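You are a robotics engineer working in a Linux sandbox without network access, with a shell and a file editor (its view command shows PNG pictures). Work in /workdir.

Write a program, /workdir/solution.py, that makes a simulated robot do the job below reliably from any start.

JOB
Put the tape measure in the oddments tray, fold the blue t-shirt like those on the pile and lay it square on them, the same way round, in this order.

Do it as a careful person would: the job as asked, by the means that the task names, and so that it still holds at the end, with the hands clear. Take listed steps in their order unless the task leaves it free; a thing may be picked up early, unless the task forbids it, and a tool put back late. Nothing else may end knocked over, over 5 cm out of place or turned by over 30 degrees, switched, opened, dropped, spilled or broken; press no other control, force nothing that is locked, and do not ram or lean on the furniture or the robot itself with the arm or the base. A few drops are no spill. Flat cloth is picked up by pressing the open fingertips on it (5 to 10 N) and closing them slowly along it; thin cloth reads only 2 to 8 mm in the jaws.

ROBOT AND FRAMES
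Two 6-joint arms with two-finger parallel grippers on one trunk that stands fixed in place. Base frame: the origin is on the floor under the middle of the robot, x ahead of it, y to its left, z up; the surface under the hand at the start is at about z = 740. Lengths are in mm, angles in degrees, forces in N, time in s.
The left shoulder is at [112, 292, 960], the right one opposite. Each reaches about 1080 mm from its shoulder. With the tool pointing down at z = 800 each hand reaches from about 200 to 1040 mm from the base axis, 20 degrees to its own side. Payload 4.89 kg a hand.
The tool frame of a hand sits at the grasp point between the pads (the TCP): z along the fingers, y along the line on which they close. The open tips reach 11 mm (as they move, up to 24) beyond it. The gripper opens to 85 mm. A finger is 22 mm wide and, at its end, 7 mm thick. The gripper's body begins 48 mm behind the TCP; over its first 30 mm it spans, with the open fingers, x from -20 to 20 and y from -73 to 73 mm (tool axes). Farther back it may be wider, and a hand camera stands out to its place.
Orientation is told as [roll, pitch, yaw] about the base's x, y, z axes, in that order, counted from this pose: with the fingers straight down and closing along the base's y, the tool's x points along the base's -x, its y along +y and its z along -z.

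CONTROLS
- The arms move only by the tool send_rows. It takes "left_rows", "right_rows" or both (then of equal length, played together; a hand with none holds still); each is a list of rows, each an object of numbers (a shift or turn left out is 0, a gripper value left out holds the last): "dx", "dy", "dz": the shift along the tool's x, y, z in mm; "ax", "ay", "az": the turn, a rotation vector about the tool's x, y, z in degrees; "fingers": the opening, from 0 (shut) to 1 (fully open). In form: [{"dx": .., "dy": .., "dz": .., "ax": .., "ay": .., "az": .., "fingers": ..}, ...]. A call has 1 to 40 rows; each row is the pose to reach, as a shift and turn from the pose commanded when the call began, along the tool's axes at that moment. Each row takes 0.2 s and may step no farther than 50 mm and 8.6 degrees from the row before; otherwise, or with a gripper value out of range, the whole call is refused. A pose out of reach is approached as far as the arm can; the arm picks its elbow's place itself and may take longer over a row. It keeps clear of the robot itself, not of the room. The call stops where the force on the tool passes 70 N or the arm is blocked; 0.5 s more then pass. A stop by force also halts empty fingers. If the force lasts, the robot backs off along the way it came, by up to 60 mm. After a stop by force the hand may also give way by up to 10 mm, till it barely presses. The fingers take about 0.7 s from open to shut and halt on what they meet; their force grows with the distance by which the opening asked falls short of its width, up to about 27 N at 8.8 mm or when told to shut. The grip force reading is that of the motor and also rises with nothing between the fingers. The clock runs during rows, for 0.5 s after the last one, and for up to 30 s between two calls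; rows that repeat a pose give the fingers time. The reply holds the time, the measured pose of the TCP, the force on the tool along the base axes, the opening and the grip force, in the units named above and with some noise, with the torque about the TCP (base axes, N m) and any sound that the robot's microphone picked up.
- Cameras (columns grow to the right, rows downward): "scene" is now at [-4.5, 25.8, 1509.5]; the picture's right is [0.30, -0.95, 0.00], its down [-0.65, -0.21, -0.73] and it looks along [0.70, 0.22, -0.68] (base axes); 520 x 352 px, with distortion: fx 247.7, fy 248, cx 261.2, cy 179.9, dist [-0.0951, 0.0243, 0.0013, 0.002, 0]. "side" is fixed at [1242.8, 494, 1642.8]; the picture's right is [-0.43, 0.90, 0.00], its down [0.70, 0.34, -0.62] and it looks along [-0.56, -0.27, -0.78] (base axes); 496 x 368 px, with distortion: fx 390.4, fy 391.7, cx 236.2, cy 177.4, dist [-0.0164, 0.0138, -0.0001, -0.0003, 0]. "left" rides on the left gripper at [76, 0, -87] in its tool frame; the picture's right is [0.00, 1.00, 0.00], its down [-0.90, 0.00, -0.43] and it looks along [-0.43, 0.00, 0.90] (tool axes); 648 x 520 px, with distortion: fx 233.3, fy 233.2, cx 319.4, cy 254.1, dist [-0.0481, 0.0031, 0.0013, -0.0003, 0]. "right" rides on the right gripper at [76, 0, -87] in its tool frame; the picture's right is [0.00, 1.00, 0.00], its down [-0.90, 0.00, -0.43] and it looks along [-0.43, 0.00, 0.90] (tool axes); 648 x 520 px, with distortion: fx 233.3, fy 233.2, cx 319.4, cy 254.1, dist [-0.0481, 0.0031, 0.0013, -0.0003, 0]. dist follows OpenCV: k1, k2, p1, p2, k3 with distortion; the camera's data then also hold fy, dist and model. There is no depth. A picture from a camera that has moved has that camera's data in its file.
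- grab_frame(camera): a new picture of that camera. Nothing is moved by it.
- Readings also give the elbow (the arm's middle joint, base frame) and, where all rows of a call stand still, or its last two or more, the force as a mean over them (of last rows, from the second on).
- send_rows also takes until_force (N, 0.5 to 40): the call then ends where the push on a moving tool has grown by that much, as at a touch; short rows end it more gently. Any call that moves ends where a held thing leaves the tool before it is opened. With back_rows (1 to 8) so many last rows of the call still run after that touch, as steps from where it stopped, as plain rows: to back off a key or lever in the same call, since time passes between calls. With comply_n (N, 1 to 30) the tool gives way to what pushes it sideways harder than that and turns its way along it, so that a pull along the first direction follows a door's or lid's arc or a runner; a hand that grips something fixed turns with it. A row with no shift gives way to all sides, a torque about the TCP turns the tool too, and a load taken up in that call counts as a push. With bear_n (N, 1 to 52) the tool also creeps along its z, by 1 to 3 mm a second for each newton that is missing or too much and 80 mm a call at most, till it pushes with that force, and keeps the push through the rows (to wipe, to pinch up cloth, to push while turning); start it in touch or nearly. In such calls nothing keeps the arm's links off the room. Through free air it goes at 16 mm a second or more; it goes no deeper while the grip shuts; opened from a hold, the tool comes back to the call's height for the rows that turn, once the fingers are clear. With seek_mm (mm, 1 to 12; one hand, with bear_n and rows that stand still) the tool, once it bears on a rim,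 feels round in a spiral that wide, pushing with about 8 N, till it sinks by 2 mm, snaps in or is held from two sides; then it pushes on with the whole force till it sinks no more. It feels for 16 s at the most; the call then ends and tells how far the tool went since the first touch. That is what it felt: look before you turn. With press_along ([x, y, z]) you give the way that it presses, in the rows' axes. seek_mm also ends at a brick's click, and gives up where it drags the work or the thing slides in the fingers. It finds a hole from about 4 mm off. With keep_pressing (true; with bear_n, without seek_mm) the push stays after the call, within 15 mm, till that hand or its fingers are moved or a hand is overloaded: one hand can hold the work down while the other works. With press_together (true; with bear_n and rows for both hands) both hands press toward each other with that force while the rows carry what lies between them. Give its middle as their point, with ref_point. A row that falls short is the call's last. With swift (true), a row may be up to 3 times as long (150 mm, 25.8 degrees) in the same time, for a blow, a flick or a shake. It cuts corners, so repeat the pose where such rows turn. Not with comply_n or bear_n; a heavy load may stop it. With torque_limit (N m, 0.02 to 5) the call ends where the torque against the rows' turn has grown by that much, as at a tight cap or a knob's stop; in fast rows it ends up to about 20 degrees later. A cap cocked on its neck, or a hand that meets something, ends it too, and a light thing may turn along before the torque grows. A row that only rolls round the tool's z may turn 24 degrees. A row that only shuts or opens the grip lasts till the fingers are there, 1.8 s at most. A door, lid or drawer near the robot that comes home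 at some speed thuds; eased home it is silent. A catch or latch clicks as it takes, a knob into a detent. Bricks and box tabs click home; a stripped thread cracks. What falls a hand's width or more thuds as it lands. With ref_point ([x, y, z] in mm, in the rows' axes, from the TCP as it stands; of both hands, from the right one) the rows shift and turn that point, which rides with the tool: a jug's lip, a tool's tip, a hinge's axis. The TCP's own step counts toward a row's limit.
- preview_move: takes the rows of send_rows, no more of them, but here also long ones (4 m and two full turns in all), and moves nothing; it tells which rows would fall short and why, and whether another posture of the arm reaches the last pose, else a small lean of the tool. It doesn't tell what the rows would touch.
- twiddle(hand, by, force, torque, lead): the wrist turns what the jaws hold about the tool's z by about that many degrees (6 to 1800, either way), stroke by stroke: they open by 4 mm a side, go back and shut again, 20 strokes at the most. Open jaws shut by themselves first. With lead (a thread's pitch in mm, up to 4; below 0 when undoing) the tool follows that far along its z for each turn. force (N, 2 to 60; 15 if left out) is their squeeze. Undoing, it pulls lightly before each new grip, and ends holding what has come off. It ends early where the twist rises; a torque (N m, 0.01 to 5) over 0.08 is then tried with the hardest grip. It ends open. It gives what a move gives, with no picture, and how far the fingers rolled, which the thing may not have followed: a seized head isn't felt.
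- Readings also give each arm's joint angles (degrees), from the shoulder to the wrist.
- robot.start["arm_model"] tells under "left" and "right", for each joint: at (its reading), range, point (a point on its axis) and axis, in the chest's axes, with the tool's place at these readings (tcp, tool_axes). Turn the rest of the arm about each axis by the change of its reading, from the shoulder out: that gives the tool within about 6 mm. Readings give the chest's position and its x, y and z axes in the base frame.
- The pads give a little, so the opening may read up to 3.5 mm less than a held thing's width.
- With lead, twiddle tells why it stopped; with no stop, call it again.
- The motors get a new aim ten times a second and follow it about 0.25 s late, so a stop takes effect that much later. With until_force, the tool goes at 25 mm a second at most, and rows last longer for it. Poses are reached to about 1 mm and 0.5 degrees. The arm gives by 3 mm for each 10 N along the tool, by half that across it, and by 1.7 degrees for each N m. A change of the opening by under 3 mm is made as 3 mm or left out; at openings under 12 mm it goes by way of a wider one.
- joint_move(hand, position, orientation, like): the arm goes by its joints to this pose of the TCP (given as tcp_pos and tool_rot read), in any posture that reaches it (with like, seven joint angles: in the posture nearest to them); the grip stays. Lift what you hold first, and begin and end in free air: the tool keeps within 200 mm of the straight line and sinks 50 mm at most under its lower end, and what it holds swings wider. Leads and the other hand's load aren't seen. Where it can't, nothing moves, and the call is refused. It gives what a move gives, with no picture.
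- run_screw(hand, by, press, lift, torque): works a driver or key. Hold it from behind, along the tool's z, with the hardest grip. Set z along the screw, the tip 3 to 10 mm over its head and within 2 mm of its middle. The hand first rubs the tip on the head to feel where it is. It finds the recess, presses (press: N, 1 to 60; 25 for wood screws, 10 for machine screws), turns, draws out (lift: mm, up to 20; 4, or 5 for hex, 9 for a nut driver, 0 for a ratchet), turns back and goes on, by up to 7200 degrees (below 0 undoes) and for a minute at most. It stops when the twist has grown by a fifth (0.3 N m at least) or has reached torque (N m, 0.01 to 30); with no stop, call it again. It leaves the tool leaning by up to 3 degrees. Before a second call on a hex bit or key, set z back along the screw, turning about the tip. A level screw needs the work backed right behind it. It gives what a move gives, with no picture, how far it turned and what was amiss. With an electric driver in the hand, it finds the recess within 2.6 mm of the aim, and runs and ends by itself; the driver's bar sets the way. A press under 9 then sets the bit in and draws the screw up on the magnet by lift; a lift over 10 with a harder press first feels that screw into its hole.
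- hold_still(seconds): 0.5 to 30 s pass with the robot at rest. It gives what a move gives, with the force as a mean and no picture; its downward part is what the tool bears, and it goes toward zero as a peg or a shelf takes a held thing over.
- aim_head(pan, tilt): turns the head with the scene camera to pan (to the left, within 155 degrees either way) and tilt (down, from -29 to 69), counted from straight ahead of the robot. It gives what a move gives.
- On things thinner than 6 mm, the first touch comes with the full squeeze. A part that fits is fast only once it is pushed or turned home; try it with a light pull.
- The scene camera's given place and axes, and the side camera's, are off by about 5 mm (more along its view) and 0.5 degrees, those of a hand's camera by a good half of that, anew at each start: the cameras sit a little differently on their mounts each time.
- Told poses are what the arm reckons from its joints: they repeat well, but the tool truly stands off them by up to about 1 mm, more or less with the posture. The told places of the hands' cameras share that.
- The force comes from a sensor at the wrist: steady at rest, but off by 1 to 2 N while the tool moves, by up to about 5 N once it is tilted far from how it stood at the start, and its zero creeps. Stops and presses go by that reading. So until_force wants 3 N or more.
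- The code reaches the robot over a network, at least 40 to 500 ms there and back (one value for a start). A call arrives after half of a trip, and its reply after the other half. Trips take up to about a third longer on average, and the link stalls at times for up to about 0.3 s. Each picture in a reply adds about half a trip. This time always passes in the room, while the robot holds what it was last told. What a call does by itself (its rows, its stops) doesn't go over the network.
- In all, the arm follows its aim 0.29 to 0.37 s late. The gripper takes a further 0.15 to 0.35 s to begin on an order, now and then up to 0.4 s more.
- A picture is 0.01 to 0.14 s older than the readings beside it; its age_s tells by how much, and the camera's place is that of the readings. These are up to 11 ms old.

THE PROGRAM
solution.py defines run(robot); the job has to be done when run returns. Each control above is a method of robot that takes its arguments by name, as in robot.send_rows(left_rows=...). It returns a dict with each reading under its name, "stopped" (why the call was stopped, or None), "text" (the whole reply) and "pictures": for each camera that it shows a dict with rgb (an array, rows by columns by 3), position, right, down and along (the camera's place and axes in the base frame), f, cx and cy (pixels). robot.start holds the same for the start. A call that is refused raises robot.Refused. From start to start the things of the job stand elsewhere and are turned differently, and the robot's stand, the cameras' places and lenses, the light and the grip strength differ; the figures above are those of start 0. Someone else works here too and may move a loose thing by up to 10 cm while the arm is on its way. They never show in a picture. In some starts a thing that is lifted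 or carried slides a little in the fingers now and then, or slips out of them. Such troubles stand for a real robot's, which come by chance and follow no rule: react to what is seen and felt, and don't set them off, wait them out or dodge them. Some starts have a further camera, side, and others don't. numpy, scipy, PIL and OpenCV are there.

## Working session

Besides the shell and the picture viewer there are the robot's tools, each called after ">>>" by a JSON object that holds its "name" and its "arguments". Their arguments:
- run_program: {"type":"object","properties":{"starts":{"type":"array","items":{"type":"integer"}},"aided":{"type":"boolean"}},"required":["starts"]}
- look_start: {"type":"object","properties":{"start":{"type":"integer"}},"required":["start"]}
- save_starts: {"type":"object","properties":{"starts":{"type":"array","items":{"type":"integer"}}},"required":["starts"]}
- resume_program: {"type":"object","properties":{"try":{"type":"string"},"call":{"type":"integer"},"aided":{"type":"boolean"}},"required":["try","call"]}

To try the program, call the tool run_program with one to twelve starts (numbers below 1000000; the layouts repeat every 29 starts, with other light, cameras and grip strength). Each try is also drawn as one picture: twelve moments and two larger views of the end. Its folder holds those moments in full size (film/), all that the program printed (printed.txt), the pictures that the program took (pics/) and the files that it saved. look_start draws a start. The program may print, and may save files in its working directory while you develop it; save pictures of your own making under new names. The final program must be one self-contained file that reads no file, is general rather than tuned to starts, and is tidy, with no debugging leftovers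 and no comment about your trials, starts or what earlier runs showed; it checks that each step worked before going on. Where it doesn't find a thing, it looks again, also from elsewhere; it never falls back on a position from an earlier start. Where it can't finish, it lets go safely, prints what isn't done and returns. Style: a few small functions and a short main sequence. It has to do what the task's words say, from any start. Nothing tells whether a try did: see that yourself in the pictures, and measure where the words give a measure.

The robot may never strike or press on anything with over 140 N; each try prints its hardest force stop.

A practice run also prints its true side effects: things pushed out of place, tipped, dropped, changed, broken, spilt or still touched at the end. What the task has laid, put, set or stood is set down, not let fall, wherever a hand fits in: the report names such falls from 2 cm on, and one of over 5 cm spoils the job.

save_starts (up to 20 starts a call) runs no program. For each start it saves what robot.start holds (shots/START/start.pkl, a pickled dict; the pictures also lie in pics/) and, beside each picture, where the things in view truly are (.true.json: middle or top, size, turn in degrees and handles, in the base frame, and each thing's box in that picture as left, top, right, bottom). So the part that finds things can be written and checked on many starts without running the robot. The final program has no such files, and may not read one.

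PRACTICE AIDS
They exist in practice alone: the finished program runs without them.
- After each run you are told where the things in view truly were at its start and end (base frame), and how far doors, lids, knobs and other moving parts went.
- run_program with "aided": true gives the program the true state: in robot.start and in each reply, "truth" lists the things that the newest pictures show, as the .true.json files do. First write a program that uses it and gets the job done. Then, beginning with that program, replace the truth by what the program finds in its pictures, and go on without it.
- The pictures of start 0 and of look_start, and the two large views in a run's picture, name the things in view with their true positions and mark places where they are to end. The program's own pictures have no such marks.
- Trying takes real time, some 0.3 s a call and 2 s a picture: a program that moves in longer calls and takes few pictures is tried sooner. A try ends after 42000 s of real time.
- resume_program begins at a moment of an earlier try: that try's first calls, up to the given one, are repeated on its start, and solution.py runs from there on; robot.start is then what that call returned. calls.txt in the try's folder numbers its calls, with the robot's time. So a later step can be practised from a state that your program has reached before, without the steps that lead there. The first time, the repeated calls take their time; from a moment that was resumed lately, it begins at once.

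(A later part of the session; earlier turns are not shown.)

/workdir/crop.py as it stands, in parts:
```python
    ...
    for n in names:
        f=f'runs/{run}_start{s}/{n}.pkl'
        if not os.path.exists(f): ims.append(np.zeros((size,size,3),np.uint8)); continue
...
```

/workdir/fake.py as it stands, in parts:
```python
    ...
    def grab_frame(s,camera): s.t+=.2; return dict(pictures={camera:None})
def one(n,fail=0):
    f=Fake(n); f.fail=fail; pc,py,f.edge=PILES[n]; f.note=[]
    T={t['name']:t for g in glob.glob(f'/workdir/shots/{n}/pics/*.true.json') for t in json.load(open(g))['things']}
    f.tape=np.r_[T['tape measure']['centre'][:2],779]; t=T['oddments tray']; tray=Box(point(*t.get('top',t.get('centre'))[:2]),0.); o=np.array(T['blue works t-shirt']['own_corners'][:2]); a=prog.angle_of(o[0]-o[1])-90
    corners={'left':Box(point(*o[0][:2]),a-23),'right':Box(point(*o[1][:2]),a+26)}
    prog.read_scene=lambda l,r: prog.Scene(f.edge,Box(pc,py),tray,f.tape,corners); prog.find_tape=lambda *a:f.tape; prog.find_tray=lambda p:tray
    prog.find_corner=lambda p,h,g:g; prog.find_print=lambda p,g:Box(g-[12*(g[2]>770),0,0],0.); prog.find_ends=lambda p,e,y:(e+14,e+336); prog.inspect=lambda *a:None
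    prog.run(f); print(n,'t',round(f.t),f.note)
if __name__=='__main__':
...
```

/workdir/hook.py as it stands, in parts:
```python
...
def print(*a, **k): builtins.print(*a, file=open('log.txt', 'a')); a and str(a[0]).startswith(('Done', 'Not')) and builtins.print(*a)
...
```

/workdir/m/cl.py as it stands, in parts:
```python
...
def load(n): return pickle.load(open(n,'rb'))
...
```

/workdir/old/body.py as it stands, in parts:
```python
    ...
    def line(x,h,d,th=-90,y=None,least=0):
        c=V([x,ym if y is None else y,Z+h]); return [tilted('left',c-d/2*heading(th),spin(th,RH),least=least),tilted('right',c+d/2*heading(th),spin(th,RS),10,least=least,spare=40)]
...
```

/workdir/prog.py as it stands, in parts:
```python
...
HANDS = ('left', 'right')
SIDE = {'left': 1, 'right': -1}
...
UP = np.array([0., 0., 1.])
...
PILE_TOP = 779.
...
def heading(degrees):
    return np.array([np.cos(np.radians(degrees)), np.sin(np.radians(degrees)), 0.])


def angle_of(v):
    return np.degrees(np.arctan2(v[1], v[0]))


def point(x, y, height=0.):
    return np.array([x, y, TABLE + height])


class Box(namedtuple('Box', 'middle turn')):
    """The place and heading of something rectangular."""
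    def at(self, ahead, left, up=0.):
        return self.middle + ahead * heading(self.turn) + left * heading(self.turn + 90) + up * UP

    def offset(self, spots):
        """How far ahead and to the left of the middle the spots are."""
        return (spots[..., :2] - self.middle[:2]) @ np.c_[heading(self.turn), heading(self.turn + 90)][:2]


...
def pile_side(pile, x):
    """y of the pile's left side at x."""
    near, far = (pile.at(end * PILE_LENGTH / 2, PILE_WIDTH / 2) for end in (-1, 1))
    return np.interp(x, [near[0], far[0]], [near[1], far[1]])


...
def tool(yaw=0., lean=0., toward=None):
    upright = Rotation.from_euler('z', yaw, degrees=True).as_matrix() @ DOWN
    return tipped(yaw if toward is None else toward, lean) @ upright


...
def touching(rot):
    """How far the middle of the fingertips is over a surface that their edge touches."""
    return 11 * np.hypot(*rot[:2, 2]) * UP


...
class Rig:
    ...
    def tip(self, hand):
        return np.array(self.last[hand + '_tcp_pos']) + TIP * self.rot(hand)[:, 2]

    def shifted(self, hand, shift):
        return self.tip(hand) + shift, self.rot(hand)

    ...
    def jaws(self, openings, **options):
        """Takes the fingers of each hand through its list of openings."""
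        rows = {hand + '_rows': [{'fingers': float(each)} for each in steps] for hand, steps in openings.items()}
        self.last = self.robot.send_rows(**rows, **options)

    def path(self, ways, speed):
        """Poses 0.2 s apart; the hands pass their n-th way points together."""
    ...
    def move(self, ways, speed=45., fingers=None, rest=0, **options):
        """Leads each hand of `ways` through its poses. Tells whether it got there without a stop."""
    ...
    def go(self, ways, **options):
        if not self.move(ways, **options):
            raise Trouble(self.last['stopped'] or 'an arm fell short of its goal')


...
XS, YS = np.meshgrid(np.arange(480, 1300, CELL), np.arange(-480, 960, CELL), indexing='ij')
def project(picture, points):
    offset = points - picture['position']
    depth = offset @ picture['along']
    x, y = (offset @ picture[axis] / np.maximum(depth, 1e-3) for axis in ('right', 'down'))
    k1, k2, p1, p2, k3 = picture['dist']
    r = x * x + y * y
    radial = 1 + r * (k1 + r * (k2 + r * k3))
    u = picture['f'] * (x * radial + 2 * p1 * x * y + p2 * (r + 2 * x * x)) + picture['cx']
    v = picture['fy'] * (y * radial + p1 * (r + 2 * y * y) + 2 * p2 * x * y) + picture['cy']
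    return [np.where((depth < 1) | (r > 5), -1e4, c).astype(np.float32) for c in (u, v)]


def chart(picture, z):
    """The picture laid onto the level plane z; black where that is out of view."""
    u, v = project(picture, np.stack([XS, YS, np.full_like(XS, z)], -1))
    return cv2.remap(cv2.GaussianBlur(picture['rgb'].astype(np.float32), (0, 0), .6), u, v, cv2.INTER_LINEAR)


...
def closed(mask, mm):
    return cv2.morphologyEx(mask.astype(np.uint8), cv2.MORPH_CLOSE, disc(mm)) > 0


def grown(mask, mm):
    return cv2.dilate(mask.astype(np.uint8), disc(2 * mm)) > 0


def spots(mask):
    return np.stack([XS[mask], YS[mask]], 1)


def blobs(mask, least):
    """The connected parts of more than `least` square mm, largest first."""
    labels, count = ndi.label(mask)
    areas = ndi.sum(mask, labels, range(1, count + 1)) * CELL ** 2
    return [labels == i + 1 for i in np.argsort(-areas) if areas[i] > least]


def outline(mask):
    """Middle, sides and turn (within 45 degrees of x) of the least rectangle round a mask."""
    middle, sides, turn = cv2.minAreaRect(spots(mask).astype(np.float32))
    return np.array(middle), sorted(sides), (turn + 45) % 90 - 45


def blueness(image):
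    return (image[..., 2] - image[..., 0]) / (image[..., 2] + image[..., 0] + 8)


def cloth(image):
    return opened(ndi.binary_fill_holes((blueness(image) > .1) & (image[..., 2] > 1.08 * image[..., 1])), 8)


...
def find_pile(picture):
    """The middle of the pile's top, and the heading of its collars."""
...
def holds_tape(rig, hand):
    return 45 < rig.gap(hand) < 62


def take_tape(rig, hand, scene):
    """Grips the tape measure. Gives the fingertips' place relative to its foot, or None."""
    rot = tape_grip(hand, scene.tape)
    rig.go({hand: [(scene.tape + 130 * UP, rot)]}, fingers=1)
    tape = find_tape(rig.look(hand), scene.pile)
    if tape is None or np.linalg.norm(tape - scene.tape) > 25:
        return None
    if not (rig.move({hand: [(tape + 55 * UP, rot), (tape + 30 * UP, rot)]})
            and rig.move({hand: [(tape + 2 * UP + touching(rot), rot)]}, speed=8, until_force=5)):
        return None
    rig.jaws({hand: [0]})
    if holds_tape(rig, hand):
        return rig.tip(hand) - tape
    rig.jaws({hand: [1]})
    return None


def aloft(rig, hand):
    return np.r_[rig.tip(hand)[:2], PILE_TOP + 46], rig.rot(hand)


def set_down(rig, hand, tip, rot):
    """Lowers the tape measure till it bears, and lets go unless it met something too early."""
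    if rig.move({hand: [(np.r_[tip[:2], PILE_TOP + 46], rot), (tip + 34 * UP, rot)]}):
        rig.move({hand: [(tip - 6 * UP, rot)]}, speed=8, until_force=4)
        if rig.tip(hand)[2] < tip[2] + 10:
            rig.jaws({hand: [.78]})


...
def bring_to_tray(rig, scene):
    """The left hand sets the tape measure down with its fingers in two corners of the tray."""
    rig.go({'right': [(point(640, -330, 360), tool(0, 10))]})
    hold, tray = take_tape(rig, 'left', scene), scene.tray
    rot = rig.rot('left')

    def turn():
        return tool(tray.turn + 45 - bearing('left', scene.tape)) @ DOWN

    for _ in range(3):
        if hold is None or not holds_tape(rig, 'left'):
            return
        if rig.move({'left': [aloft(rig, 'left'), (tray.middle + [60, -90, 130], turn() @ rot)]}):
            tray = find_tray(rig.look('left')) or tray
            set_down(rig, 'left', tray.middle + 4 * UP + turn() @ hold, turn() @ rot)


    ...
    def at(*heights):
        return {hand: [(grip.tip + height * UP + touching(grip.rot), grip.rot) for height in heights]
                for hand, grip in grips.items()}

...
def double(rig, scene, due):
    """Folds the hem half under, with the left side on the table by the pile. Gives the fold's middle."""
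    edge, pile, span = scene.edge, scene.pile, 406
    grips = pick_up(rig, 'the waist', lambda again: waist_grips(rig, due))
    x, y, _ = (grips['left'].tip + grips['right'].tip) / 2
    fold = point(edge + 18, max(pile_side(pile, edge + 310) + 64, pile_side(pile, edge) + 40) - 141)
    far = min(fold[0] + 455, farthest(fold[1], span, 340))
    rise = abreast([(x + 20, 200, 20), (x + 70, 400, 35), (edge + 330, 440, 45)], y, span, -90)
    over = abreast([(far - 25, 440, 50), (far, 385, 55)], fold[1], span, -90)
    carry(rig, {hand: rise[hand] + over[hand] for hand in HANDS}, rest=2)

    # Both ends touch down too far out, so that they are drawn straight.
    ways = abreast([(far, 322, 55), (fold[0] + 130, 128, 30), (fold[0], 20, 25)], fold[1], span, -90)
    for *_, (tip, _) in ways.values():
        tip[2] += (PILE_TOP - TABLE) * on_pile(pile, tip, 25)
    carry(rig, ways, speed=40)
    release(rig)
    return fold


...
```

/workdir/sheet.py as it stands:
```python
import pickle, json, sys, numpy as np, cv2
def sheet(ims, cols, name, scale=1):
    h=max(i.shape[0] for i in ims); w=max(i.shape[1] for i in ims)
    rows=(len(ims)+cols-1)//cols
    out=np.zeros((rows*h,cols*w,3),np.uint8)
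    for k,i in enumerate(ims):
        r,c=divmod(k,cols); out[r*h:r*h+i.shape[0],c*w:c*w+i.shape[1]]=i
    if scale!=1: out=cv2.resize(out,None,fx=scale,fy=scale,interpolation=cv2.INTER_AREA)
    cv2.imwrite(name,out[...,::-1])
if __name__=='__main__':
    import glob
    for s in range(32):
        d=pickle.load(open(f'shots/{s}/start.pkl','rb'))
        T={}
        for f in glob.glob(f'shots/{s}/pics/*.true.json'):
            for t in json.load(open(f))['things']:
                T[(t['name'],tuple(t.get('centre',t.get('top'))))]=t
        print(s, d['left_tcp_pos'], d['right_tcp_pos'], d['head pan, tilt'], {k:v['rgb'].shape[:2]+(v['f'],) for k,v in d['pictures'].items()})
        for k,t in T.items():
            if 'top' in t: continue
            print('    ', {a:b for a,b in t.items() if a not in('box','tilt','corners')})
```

```bash
cd /workdir; python3 - <<'E'
import pickle,glob,numpy as np
from prog import *
def fp(picture,guess):
    image = chart(picture, guess[2])
    blue = closed(cloth(image), 40) & (np.hypot(XS - guess[0], YS - guess[1]) < 200)
    red, _, bright = np.median(image[blue], 0)
    white = ~grown(~blue, 6) & (image[..., 0] > red + .45 * bright) & (image[..., 2] > 1.15 * bright)
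    for part in blobs(closed(white, 20), 800):
        middle, sides, turn = outline(part)
        if 100 < sides[1] < 160 and np.linalg.norm(middle - guess[:2]) < 120:
            q=spots(part); w,v=np.linalg.eigh(np.cov(q.T)); a=(angle_of(v[:,0])+90)%180-90
            return middle,sides,turn,q.mean(0),a
for d in sorted(glob.glob('runs/012_start*')):
    ts=[t for f in glob.glob(d+'/*.pkl') for t in pickle.load(open(f,'rb'))['truth'] if t['name'].startswith('folded')]
    if not ts: continue
    t=max(ts,key=lambda t:t['centre'][2]); p=pickle.load(open(d+'/survey2_right.pkl','rb'))
    b=Box(np.r_[t['centre'][:2],779],t['yaw']+90); r=fp(p,b.at(-30,0)); pl=find_pile(p)
    if r is None: print(d,'none'); continue
    print(d[5:16],b.middle,b.turn,'| rect',b.offset(r[0]).round(1),np.round(r[1]),round(r[2]-b.turn,1),'| mom',b.offset(r[3]).round(1),round(r[4]-b.turn,1),'| pile',b.offset(pl.middle).round(1),round(pl.turn-b.turn,1))
    for n,z in (('side_grips1_right',782),('inspect1_right',804)):
        try: p=pickle.load(open(f'{d}/{n}.pkl','rb'))
        except OSError: continue
        r=fp(p,np.r_[(b.at(-30,0)[:2] if z>790 else b.at(-100,50)[:2]),z])
        if r: print('      ',n,np.round(r[1]),'rect %.1f mom %.1f'%(r[2]-b.turn*(z>790),r[4]-b.turn*(z>790)))
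E
```

```text
012_start58 [ 907. -162.  779.] 18.0 | rect [-38.5   1.8] [ 40. 125.] -0.5 | mom [-39.2   1.9] 0.1 | pile [-3.6 -4. ] -0.6
       side_grips1_right [ 42. 110.] rect 5.7 mom 5.0
       inspect1_right [ 37. 122.] rect -0.3 mom 0.6
012_start60 [874. -82. 779.] 4.0 | rect [-37.6  -0.5] [ 40. 125.] 0.4 | mom [-38.4  -0.9] 0.6 | pile [-3.3 -1.8] -0.2
       side_grips1_right [ 39. 124.] rect 2.0 mom 1.1
       inspect1_right [ 38. 119.] rect 4.1 mom 5.1
012_start64 [ 863. -112.  779.] 0.0 | rect [-40.  -1.] [ 38. 122.] 0.0 | mom [-40.5  -0.6] 0.7 | pile [-4. -2.] 0.0
       side_grips1_right [ 38. 126.] rect 0.0 mom -0.0
       inspect1_right [ 37. 118.] rect 2.9 mom 4.4
012_start67 [ 937. -175.  779.] -6.0 | rect [-33.2   1.8] [ 39. 123.] 1.4 | mom [-33.8   1.6] 1.2 | pile [ 2.5 -0.3] 0.3
       side_grips1_right [ 36. 128.] rect 0.0 mom -0.2
       inspect1_right [ 38. 119.] rect 3.0 mom 3.2
012_start70 [ 837. -115.  779.] 2.0 | rect [-32.3  -4. ] [ 39. 125.] 0.2 | mom [-33.5  -4.2] 0.3 | pile [ 4.9 -4.2] -2.0
       side_grips1_right [ 37. 129.] rect -1.2 mom -1.5
       inspect1_right [ 38. 122.] rect -0.6 mom -1.9
012_start72 [870. -45. 779.] -6.0 | rect [-37.8  -0.8] [ 37. 123.] 0.3 | mom [-38.5  -1.1] 0.2 | pile [-1.6 -0.1] -1.1
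012_start74 [ 890. -193.  779.] 6.0 | rect [-42.2  -4.7] [ 36. 112.] 2.4 | mom [-42.9  -8.2] 2.8 | pile [-7.1 -4.7] 0.3
       side_grips1_right [ 36. 123.] rect 3.0 mom 2.5
       inspect1_right [ 36. 123.] rect 8.0 mom 7.1
012_start76 [ 830. -165.  779.] -9.0 | rect [-39.9  -4.7] [ 39. 126.] 0.3 | mom [-40.8  -4.7] 0.7 | pile [-4.5 -6.9] 0.3
       side_grips1_right [ 38. 130.] rect 2.1 mom 2.2
       inspect1_right [ 39. 124.] rect 1.1 mom 1.6
012_start77 [830. -63. 779.] -3.0 | rect [-36.8  -0.6] [ 37. 124.] 0.7 | mom [-37.4  -0.3] 0.4 | pile [0.2 0.3] -0.8
012_start78 [ 922. -154.  779.] 13.0 | rect [-43.3  -2.9] [ 37. 122.] -0.3 | mom [-43.6  -3.1] -0.0 | pile [-7.1 -7.6] -0.5
012_start80 [ 902. -177.  779.] 12.0 | rect [-36.6   3.8] [ 39. 125.] 0.5 | mom [-37.3   3.4] 0.9 | pile [-2.2 -0.7] 0.7
       side_grips1_right [ 40. 115.] rect 3.3 mom 1.9
       inspect1_right [ 38. 129.] rect 4.6 mom 5.7
012_start85 [ 951. -161.  779.] 19.0 | rect [-33.5  -4.5] [ 39. 126.] 0.1 | mom [-34.2  -4.3] 0.4 | pile [  2.8 -11.4] -0.6
       side_grips1_right [ 42. 116.] rect 4.2 mom 2.3
       inspect1_right [ 37. 124.] rect 3.8 mom 4.6
```

```bash
cd /workdir; python3 - <<'E'
import pickle,glob,numpy as np,os
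for d in sorted(glob.glob('runs/012_start*')):
    o=[];last=None
    for f in sorted(glob.glob(d+'/*.pkl'),key=os.path.getmtime):
        ts=[t for t in pickle.load(open(f,'rb'))['truth'] if t['name'].startswith('folded') and t['centre'][2]>760]
        if ts:
            v=(ts[0]['centre'][:2],ts[0]['yaw']+90)
            if v!=last: o.append('%s %s'%(os.path.basename(f)[:-4],v))
            last=v
    print(d[5:],' | '.join(o))
E
```

```text
012_start58 take_tape1_left ([907.0, -162.0], 18.0)
012_start60 survey1_left ([874.0, -82.0], 4.0)
012_start64 survey1_left ([863.0, -112.0], 0.0)
012_start67 take_tape1_right ([937.0, -175.0], -6.0)
012_start70 survey1_left ([837.0, -115.0], 2.0) | f ([836.0, -118.0], 1.0)
012_start72 survey1_left ([870.0, -45.0], -6.0)
012_start74 survey1_left ([890.0, -193.0], 6.0) | f ([890.0, -192.0], 6.0)
012_start76 survey1_left ([830.0, -165.0], -9.0) | f ([830.0, -164.0], -9.0)
012_start77 survey1_left ([830.0, -63.0], -3.0)
012_start78 take_tape1_left ([922.0, -154.0], 13.0)
012_start80 survey1_left ([902.0, -177.0], 12.0)
012_start85 take_tape1_right ([951.0, -161.0], 19.0) | f ([951.0, -167.0], 17.0) | h ([951.0, -166.0], 17.0)
```

```bash
cd /workdir; cat > measure.py <<'E'
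"""final packet against the pile's first outline: python3 measure.py run starts..."""
import sys,pickle,os,glob,numpy as np,cv2
import prog
from prog import project,heading,Box
from sheet import sheet
run=sys.argv[1]; ims=[]; MM=1.1; NAME=os.environ.get('PIC','inspect1_right')
def view(p,b,z):
    u,l=np.meshgrid(np.arange(230,-230,-MM),np.arange(200,-200,-MM),indexing='ij')
    P=b.middle*[1,1,0]+u[...,None]*heading(b.turn)+l[...,None]*heading(b.turn+90)+[0,0,z]
    return cv2.remap(p['rgb'],*project(p,P),cv2.INTER_CUBIC)
for s in sys.argv[2:]:
    d=f'runs/{run}_start{s}'; f=f'{d}/{NAME}.pkl'
    if not os.path.exists(f): continue
    p=pickle.load(open(f,'rb')); T=p.get('truth') or []; p0=pickle.load(open(sorted(glob.glob(d+'/survey*_right.pkl'))[-1],'rb'))
    piles=[t for t in T if t['name'].startswith('folded')]; sh=[t for t in T if t['name']=='blue works t-shirt']
    b=prog.find_pile(p0)
    if piles: top=max(piles,key=lambda t:t['centre'][2]); b=Box(np.array(top['centre']),top['yaw']+90)
    if sh:
        t=sh[0]; q=lambda P:'%4d,%4d,%2d'%(*b.offset(np.array(P)),P[2]-779)
        C=sorted(t['corners'],key=lambda P:np.arctan2(*b.offset(np.array(P))[::-1]))
        print('%3s'%s,'corners',' | '.join(map(q,C)),'  neck',q(t['neck']),' top',t['top_z']-779,' own',' | '.join(map(q,t['own_corners'])))
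    im=view(p,b,797); im=(255*(im/255.)**.9*min(1.7,215/np.percentile(im,97))).clip(0,255).astype(np.uint8)
    m=prog.ndi.binary_fill_holes(prog.blueness(view(p0,b,772).astype(np.float32))>.1).astype(np.uint8)
    cs,_=cv2.findContours(m,cv2.RETR_EXTERNAL,cv2.CHAIN_APPROX_NONE); cv2.drawContours(im,[max(cs,key=cv2.contourArea)],-1,(255,255,0),1)
    px=lambda u,l:(int((200-l)/MM),int((230-u)/MM))
    for du,col in ((25,(255,60,60)),(-25,(255,60,60))):
        for su in (1,-1):
            for sl in (1,-1):
                cv2.line(im,px(su*(183+du),sl*(140+du)),px(su*(183+du),sl*(110+du)),col,1); cv2.line(im,px(su*(183+du),sl*(140+du)),px(su*(153+du),sl*(140+du)),col,1)
            cv2.line(im,px(su*(183+du),10),px(su*(183+du),-10),col,1); cv2.line(im,px(10,su*(140+du)),px(-10,su*(140+du)),col,1)
    cv2.putText(im,s,(5,20),0,.7,(255,0,0),2); ims.append(im)
sheet(ims,4,'v/t.png',1.15)
E
python3 measure.py 012 58 85 67 76 80 60 64 70 >/dev/null
```

```text
(no output)
```

View /workdir/v/t.png

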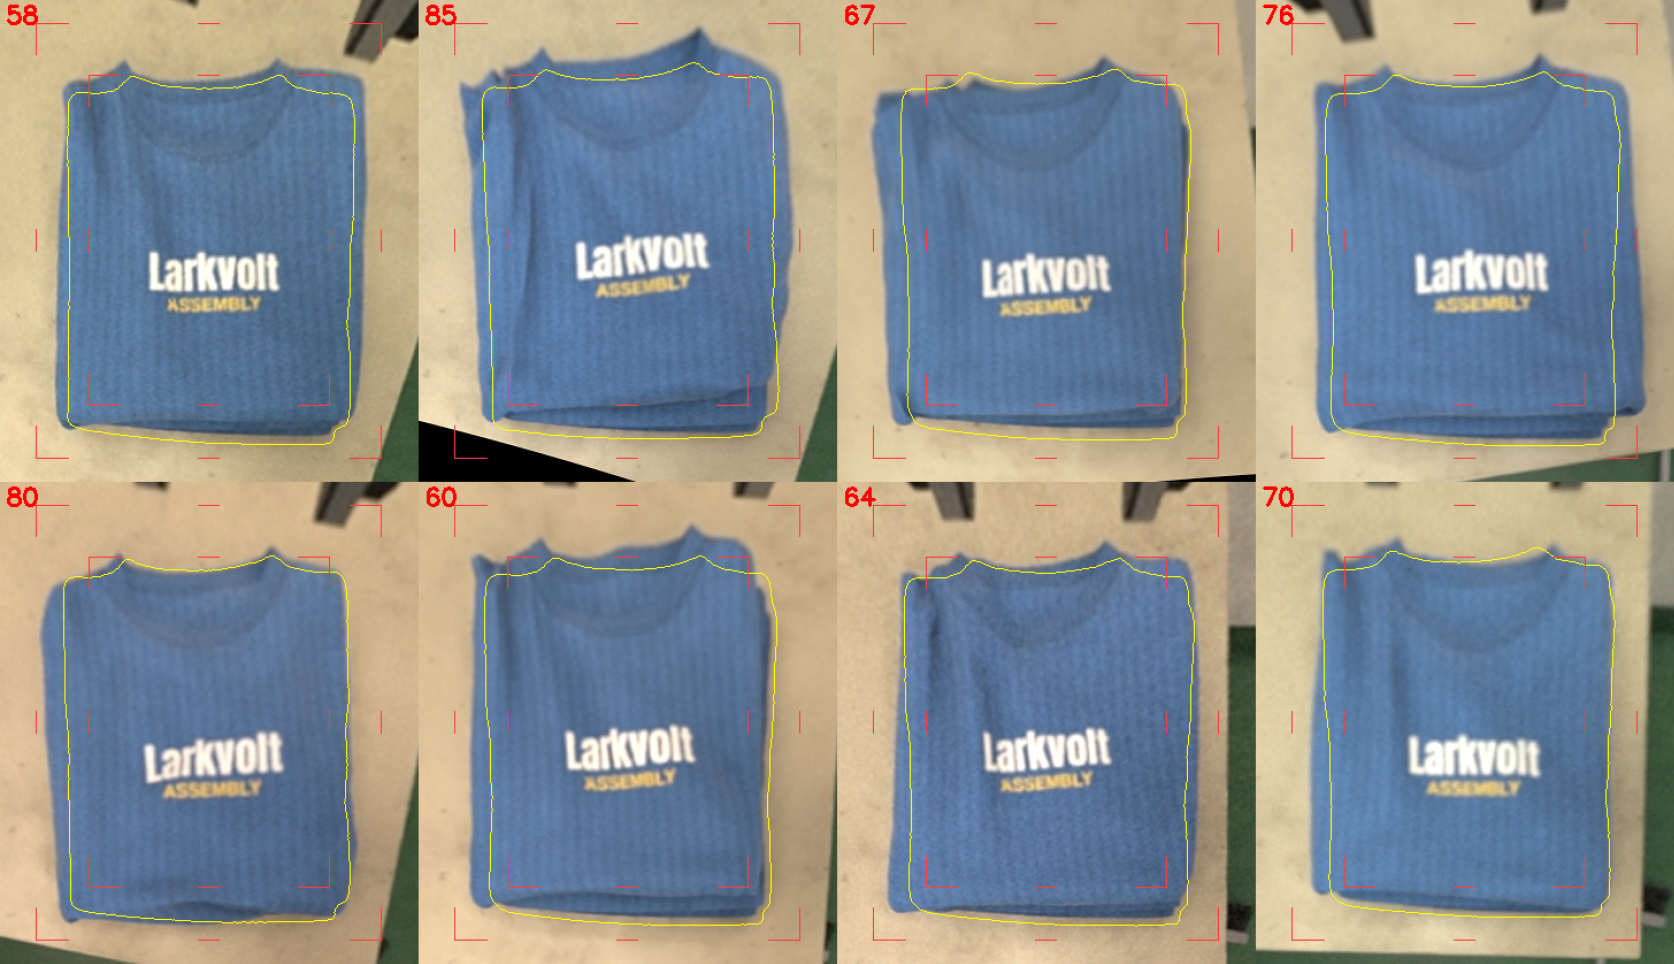

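```bash
cd /workdir; python3 - <<'E'
import pickle,glob,numpy as np,cv2,json
from prog import *
from sheet import sheet
p=pickle.load(open('runs/012_start64/survey1_right.pkl','rb'))
for t in p['truth']:
    if 'shirt' in t['name']: print(t)
MM=.9
def view(p,b,z):
    u,l=np.meshgrid(np.arange(215,-215,-MM),np.arange(180,-180,-MM),indexing='ij')
    P=b.middle*[1,1,0]+u[...,None]*heading(b.turn)+l[...,None]*heading(b.turn+90)+[0,0,z]
    im=cv2.remap(p['rgb'],*project(p,P),cv2.INTER_CUBIC); im=(im*min(2,215/np.percentile(im,97))).clip(0,255).astype(np.uint8)
    px=lambda u,l:(int((180-l)/MM),int((215-u)/MM))
    cv2.rectangle(im,px(186,143),px(-186,-143),(255,0,0),1)
    cv2.putText(im,'%s z%d'%((p['position']-b.middle).round().astype(int).tolist(),z),(5,20),0,.6,(255,255,0),2)
    return im
ims=[]
for s,c,ns in ((64,(863,-112,0),['survey1_right','take_tape1_left','survey1_left','a']),(72,(870,-45,-6),['survey1_right','take_tape1_left','b','a']),(78,(922,-154,13),['survey1_right','take_tape1_left','b','a'])):
    b=Box(np.r_[c[:2],779.],c[2])
    for n in ns: ims.append(view(pickle.load(open(f'runs/012_start{s}/{n}.pkl','rb')),b,772))
sheet(ims,4,'v/t.png',1.05)
E
```

```text
{'name': 'blue works t-shirt', 'centre': [953.0, 327.0, 759.0], 'corners': [[1096.0, 484.0, 744.0], [842.0, 596.0, 742.0], [727.0, 244.0, 762.0], [953.0, 168.0, 741.0]], 'top_z': 804.0, 'own_corners': [[842.0, 596.0, 742.0], [850.0, 125.0, 742.0], [1066.0, 324.0, 775.0], [1069.0, 313.0, 769.0]], 'lies_open': 0.34, 'neck': [723.0, 253.0, 757.0]}
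{'name': 'folded works t-shirt', 'centre': [863.0, -112.0, 769.0], 'size': [286.0, 372.0, 20.0], 'yaw': -90.0, 'tilt': 0, 'foot_top_z': [760.0, 779.0]}
{'name': 'folded works t-shirt', 'centre': [869.0, -120.0, 749.0], 'size': [286.0, 372.0, 20.0], 'yaw': -92.0, 'tilt': 0, 'foot_top_z': [736.0, 762.0]}
```

View /workdir/v/t.png

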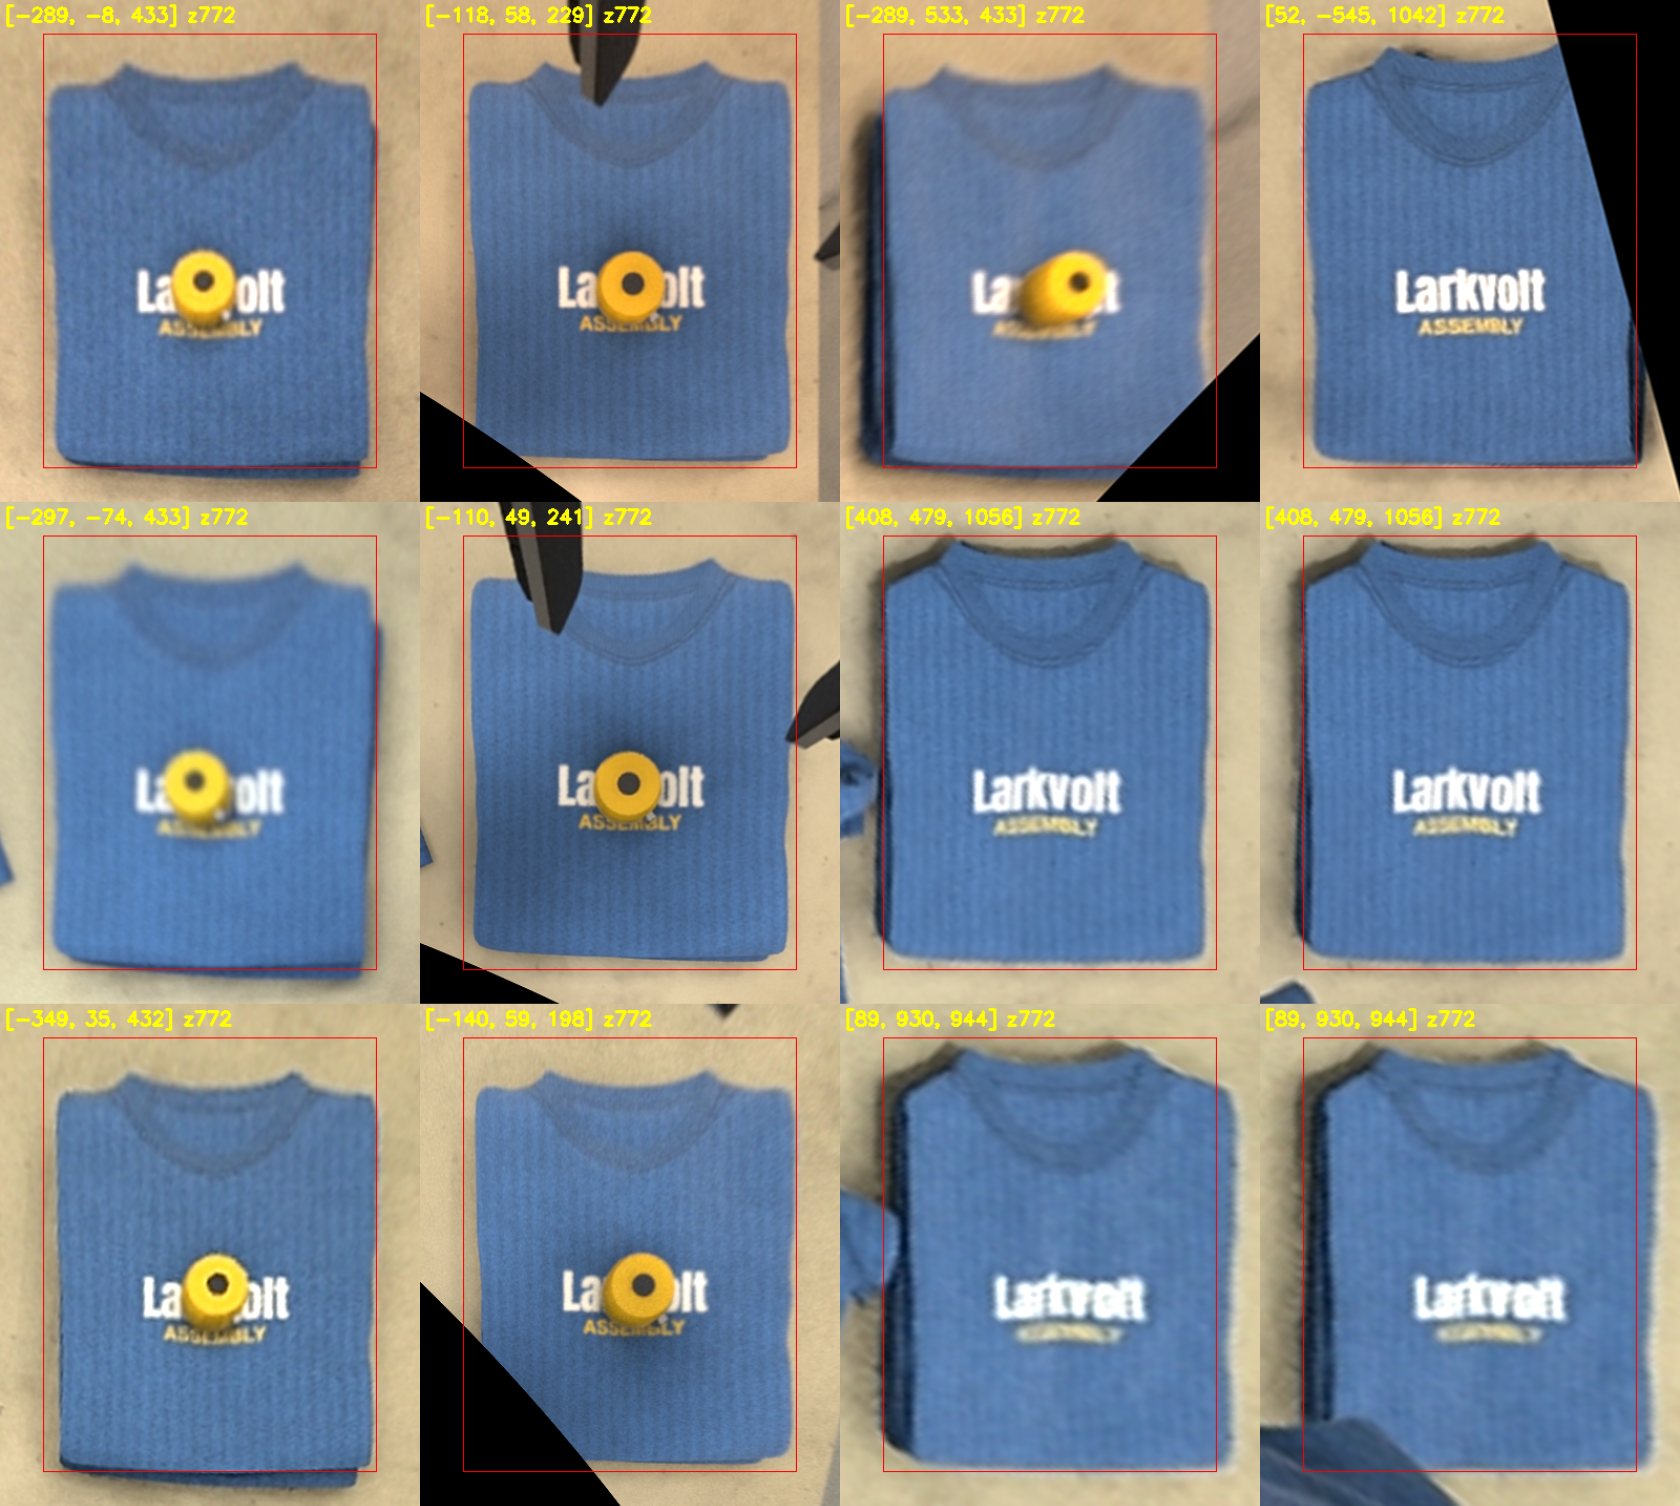

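```bash
cd /workdir; python3 - <<'E'
s=open('prog.py').read()
def rep(a,b):
    global s
    assert s.count(a)==1,(s.count(a),a)
    s=s.replace(a,b)
rep('''    fold = point(edge + 18, max(pile_side(pile, edge + 310) + 64, pile_side(pile, edge) + 40) - 141)
''','''    fold = point(edge + 18, max(pile_side(pile, edge + 335) - 72, pile_side(pile, edge) - 101))
''')
rep('''    if not (rig.move({hand: [(tape + 55 * UP, rot), (tape + 30 * UP, rot)]})
            and rig.move({hand: [(tape + 2 * UP + touching(rot), rot)]}, speed=8, until_force=5)):
        return None
    rig.jaws({hand: [0]})
    if holds_tape(rig, hand):
        return rig.tip(hand) - tape
''','''    hold = 2 * UP + touching(rot)
    if not rig.move({hand: [(tape + 70 * UP, rot), (np.r_[tape[:2], PILE_TOP + 30], rot)]}):
        return None
    if not rig.move({hand: [(tape + hold, rot)]}, speed=8, until_force=5):
        rig.go({hand: [rig.shifted(hand, 7 * UP)]})
    rig.jaws({hand: [0]})
    if holds_tape(rig, hand):
        return hold
''')
rep('''        if rig.tip(hand)[2] < tip[2] + 10:''','''        if rig.tip(hand)[2] < tip[2] + 13:''')
rep('''        if rig.move({'left': [aloft(rig, 'left'), (tray.middle + [60, -90, 130], turn() @ rot)]}):
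''','''        beside = [(tray.middle + shift, turn() @ rot) for shift in ([70, -150, 90], [60, -90, 130])]
        if rig.move({'left': [aloft(rig, 'left')] + beside}):
''')
open('prog.py','w').write(s)
open('pat.py','w').write('''

def pat(rig, pile):
    for u in (110, 30, -50, -130):
        def at(h): return {hand: [(pile.at(u, 108 * SIDE[hand], h), tool(pile.turn, 10))] for hand in HANDS}
        rig.move(at(75), fingers=.4); rig.move(at(8), speed=20); rig.move(at(75))
_inspect = inspect
def inspect(rig, pile):
    try: _inspect(rig, pile)
    except Trouble as t: print('Not square', t)
    if pile.middle[0] < 915:
        pat(rig, pile); _inspect(rig, pile)
''')
E
sed -i 's/; prog.inspect=lambda \*a:None//' fake.py; python3 - <<'E'
import re
f=open('/workdir/fake.py').read()
f=f.replace("    prog.run(f)","    prog.inspect=PAT\n    prog.run(f)").replace("def one(n","""def PAT(rig,pile):
    if not os.environ.get('PAT'): return
    exec(open('/workdir/pat.py').read().split('_inspect')[0],prog.__dict__); rig.go({'left':[(pile.middle+[-150,330,280],prog.tool(-20,18))],'right':[(pile.middle+[-60,0,360],prog.tool(0,8))]}); prog.pat(rig,pile)
def one(n""")
open('/workdir/fake.py','w').write(f)
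E
PAT=1 python3 fake.py 0 27 9 14 19 20 22 16 10 5 8 11 | grep -v ^Done | cut -c1-220
```

```text
  start 0 call 42 [] clear (92, 'link', 'link') slack (0, 'left') low (831, 'link') q7 38
  start 0 call 43 [] clear (92, 'link', 'link') slack (2, 'left') low (841, 'link') q7 38
0 t 123 ['spread lean 0 0', 'double lean 0 0', 'stack lean 17 16']
  start 27 call 45 ['stack', 'carry', 'go'] clear (11, 'f2', 'w3') slack (6, 'right') low (854, 'cam') q7 40
  start 27 call 46 ['stack', 'carry', 'go'] clear (13, 'f2', 'w3') slack (7, 'left') low (905, 'upper') q7 49
  start 27 call 47 ['stack', 'carry', 'go'] clear (13, 'link', 'w2') slack (14, 'left') low (809, 'cam') q7 49
  start 27 call 48 ['stack', 'release'] clear (13, 'link', 'w2') slack (14, 'right') low (809, 'cam') q7 33
  start 27 call 49 ['stack', 'release', 'go'] clear (13, 'link', 'w2') slack (17, 'right') low (819, 'cam') q7 33
  start 27 call 50 ['go'] clear (19, 'link', 'w2') slack (11, 'right') low (887, 'cam') q7 31
  start 27 call 51 [] clear (107, 'link', 'link') slack (2, 'right') low (872, 'cam') q7 37
  start 27 call 52 [] clear (104, 'link', 'link') slack (-1, 'right') low (805, 'cam') q7 37
  start 27 call 53 [] clear (102, 'link', 'link') slack (-3, 'left') low (812, 'cam') q7 37
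  start 27 call 55 [] clear (91, 'link', 'link') slack (1, 'left') low (835, 'link') q7 39
27 t 143 ['spread lean 0 0', 'double lean 0 0', 'stack lean 17 29']
  start 9 call 51 [] clear (116, 'link', 'link') slack (-11, 'left') low (816, 'cam') q7 17
  start 9 call 52 [] clear (114, 'link', 'link') slack (-19, 'left') low (756, 'cam') q7 17
  start 9 call 53 [] clear (115, 'link', 'link') slack (-18, 'left') low (766, 'cam') q7 17
  start 9 call 54 [] clear (93, 'link', 'link') slack (-8, 'left') low (822, 'cam') q7 17
  start 9 call 55 [] clear (90, 'link', 'link') slack (1, 'left') low (819, 'cam') q7 16
9 t 143 ['spread lean 0 0', 'double lean 0 0', 'stack lean 17 24']
  start 14 call 18 ['spread', 'carry', 'go'] clear (275, 'elbow', 'w2') slack (1, 'right') low (905, 'upper') q7 31
  start 14 call 32 ['stack', 'pick_up', 'pinch', 'go'] clear (48, 'body', 'w2') slack (10, 'right') low (781, 'cam') q7 16
  start 14 call 33 ['stack', 'pick_up', 'pinch'] clear (48, 'body', 'w2') slack (10, 'right') low (781, 'cam') q7 16
  start 14 call 42 [] clear (81, 'link', 'link') slack (2, 'left') low (842, 'cam') q7 14
14 t 125 ['spread lean 0 9', 'double lean 0 0', 'stack lean 17 34']
19 t 124 ['spread lean 0 21', 'double lean 0 0', 'stack lean 17 29']
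  start 20 call 19 ['spread', 'carry', 'go'] clear (310, 'link', 'link') slack (2, 'right') low (905, 'upper') q7 33
  start 20 call 42 [] clear (97, 'link', 'link') slack (1, 'left') low (820, 'cam') q7 32
20 t 124 ['spread lean 0 0', 'double lean 0 0', 'stack lean 17 32']
  start 22 call 18 ['spread', 'carry', 'go'] clear (314, 'link', 'link') slack (2, 'right') low (905, 'upper') q7 21
  start 22 call 42 [] clear (97, 'link', 'link') slack (0, 'left') low (823, 'cam') q7 33
22 t 124 ['spread lean 0 9', 'double lean 0 0', 'stack lean 17 27']
  start 16 call 42 [] clear (99, 'link', 'link') slack (1, 'left') low (814, 'cam') q7 28
  start 16 call 45 [] clear (83, 'link', 'link') slack (2, 'left') low (842, 'link') q7 30
16 t 123 ['spread lean 0 0', 'double lean 0 0', 'stack lean 17 24']
  start 10 call 42 [] clear (103, 'link', 'link') slack (-2, 'left') low (771, 'cam') q7 20
  start 10 call 43 [] clear (107, 'link', 'link') slack (3, 'left') low (780, 'cam') q7 19
  start 10 call 45 [] clear (86, 'link', 'link') slack (1, 'left') low (837, 'cam') q7 19
  start 10 call 46 [] clear (85, 'link', 'link') slack (2, 'left') low (850, 'cam') q7 19
10 t 126 ['spread lean 0 8', 'double lean 0 0', 'stack lean 17 25']
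5 t 123 ['spread lean 0 0', 'double lean 0 0', 'stack lean 17 15']
  start 8 call 42 [] clear (96, 'link', 'link') slack (0, 'left') low (803, 'cam') q7 16
  start 8 call 45 [] clear (81, 'link', 'link') slack (2, 'left') low (844, 'link') q7 17
8 t 124 ['spread lean 0 0', 'double lean 0 0', 'stack lean 17 20']
  start 11 call 42 [] clear (87, 'link', 'link') slack (2, 'left') low (838, 'link') q7 27
  start 11 call 43 [] clear (86, 'link', 'link') slack (2, 'left') low (851, 'link') q7 27
11 t 124 ['spread lean 0 0', 'double lean 0 0', 'stack lean 17 18']
```

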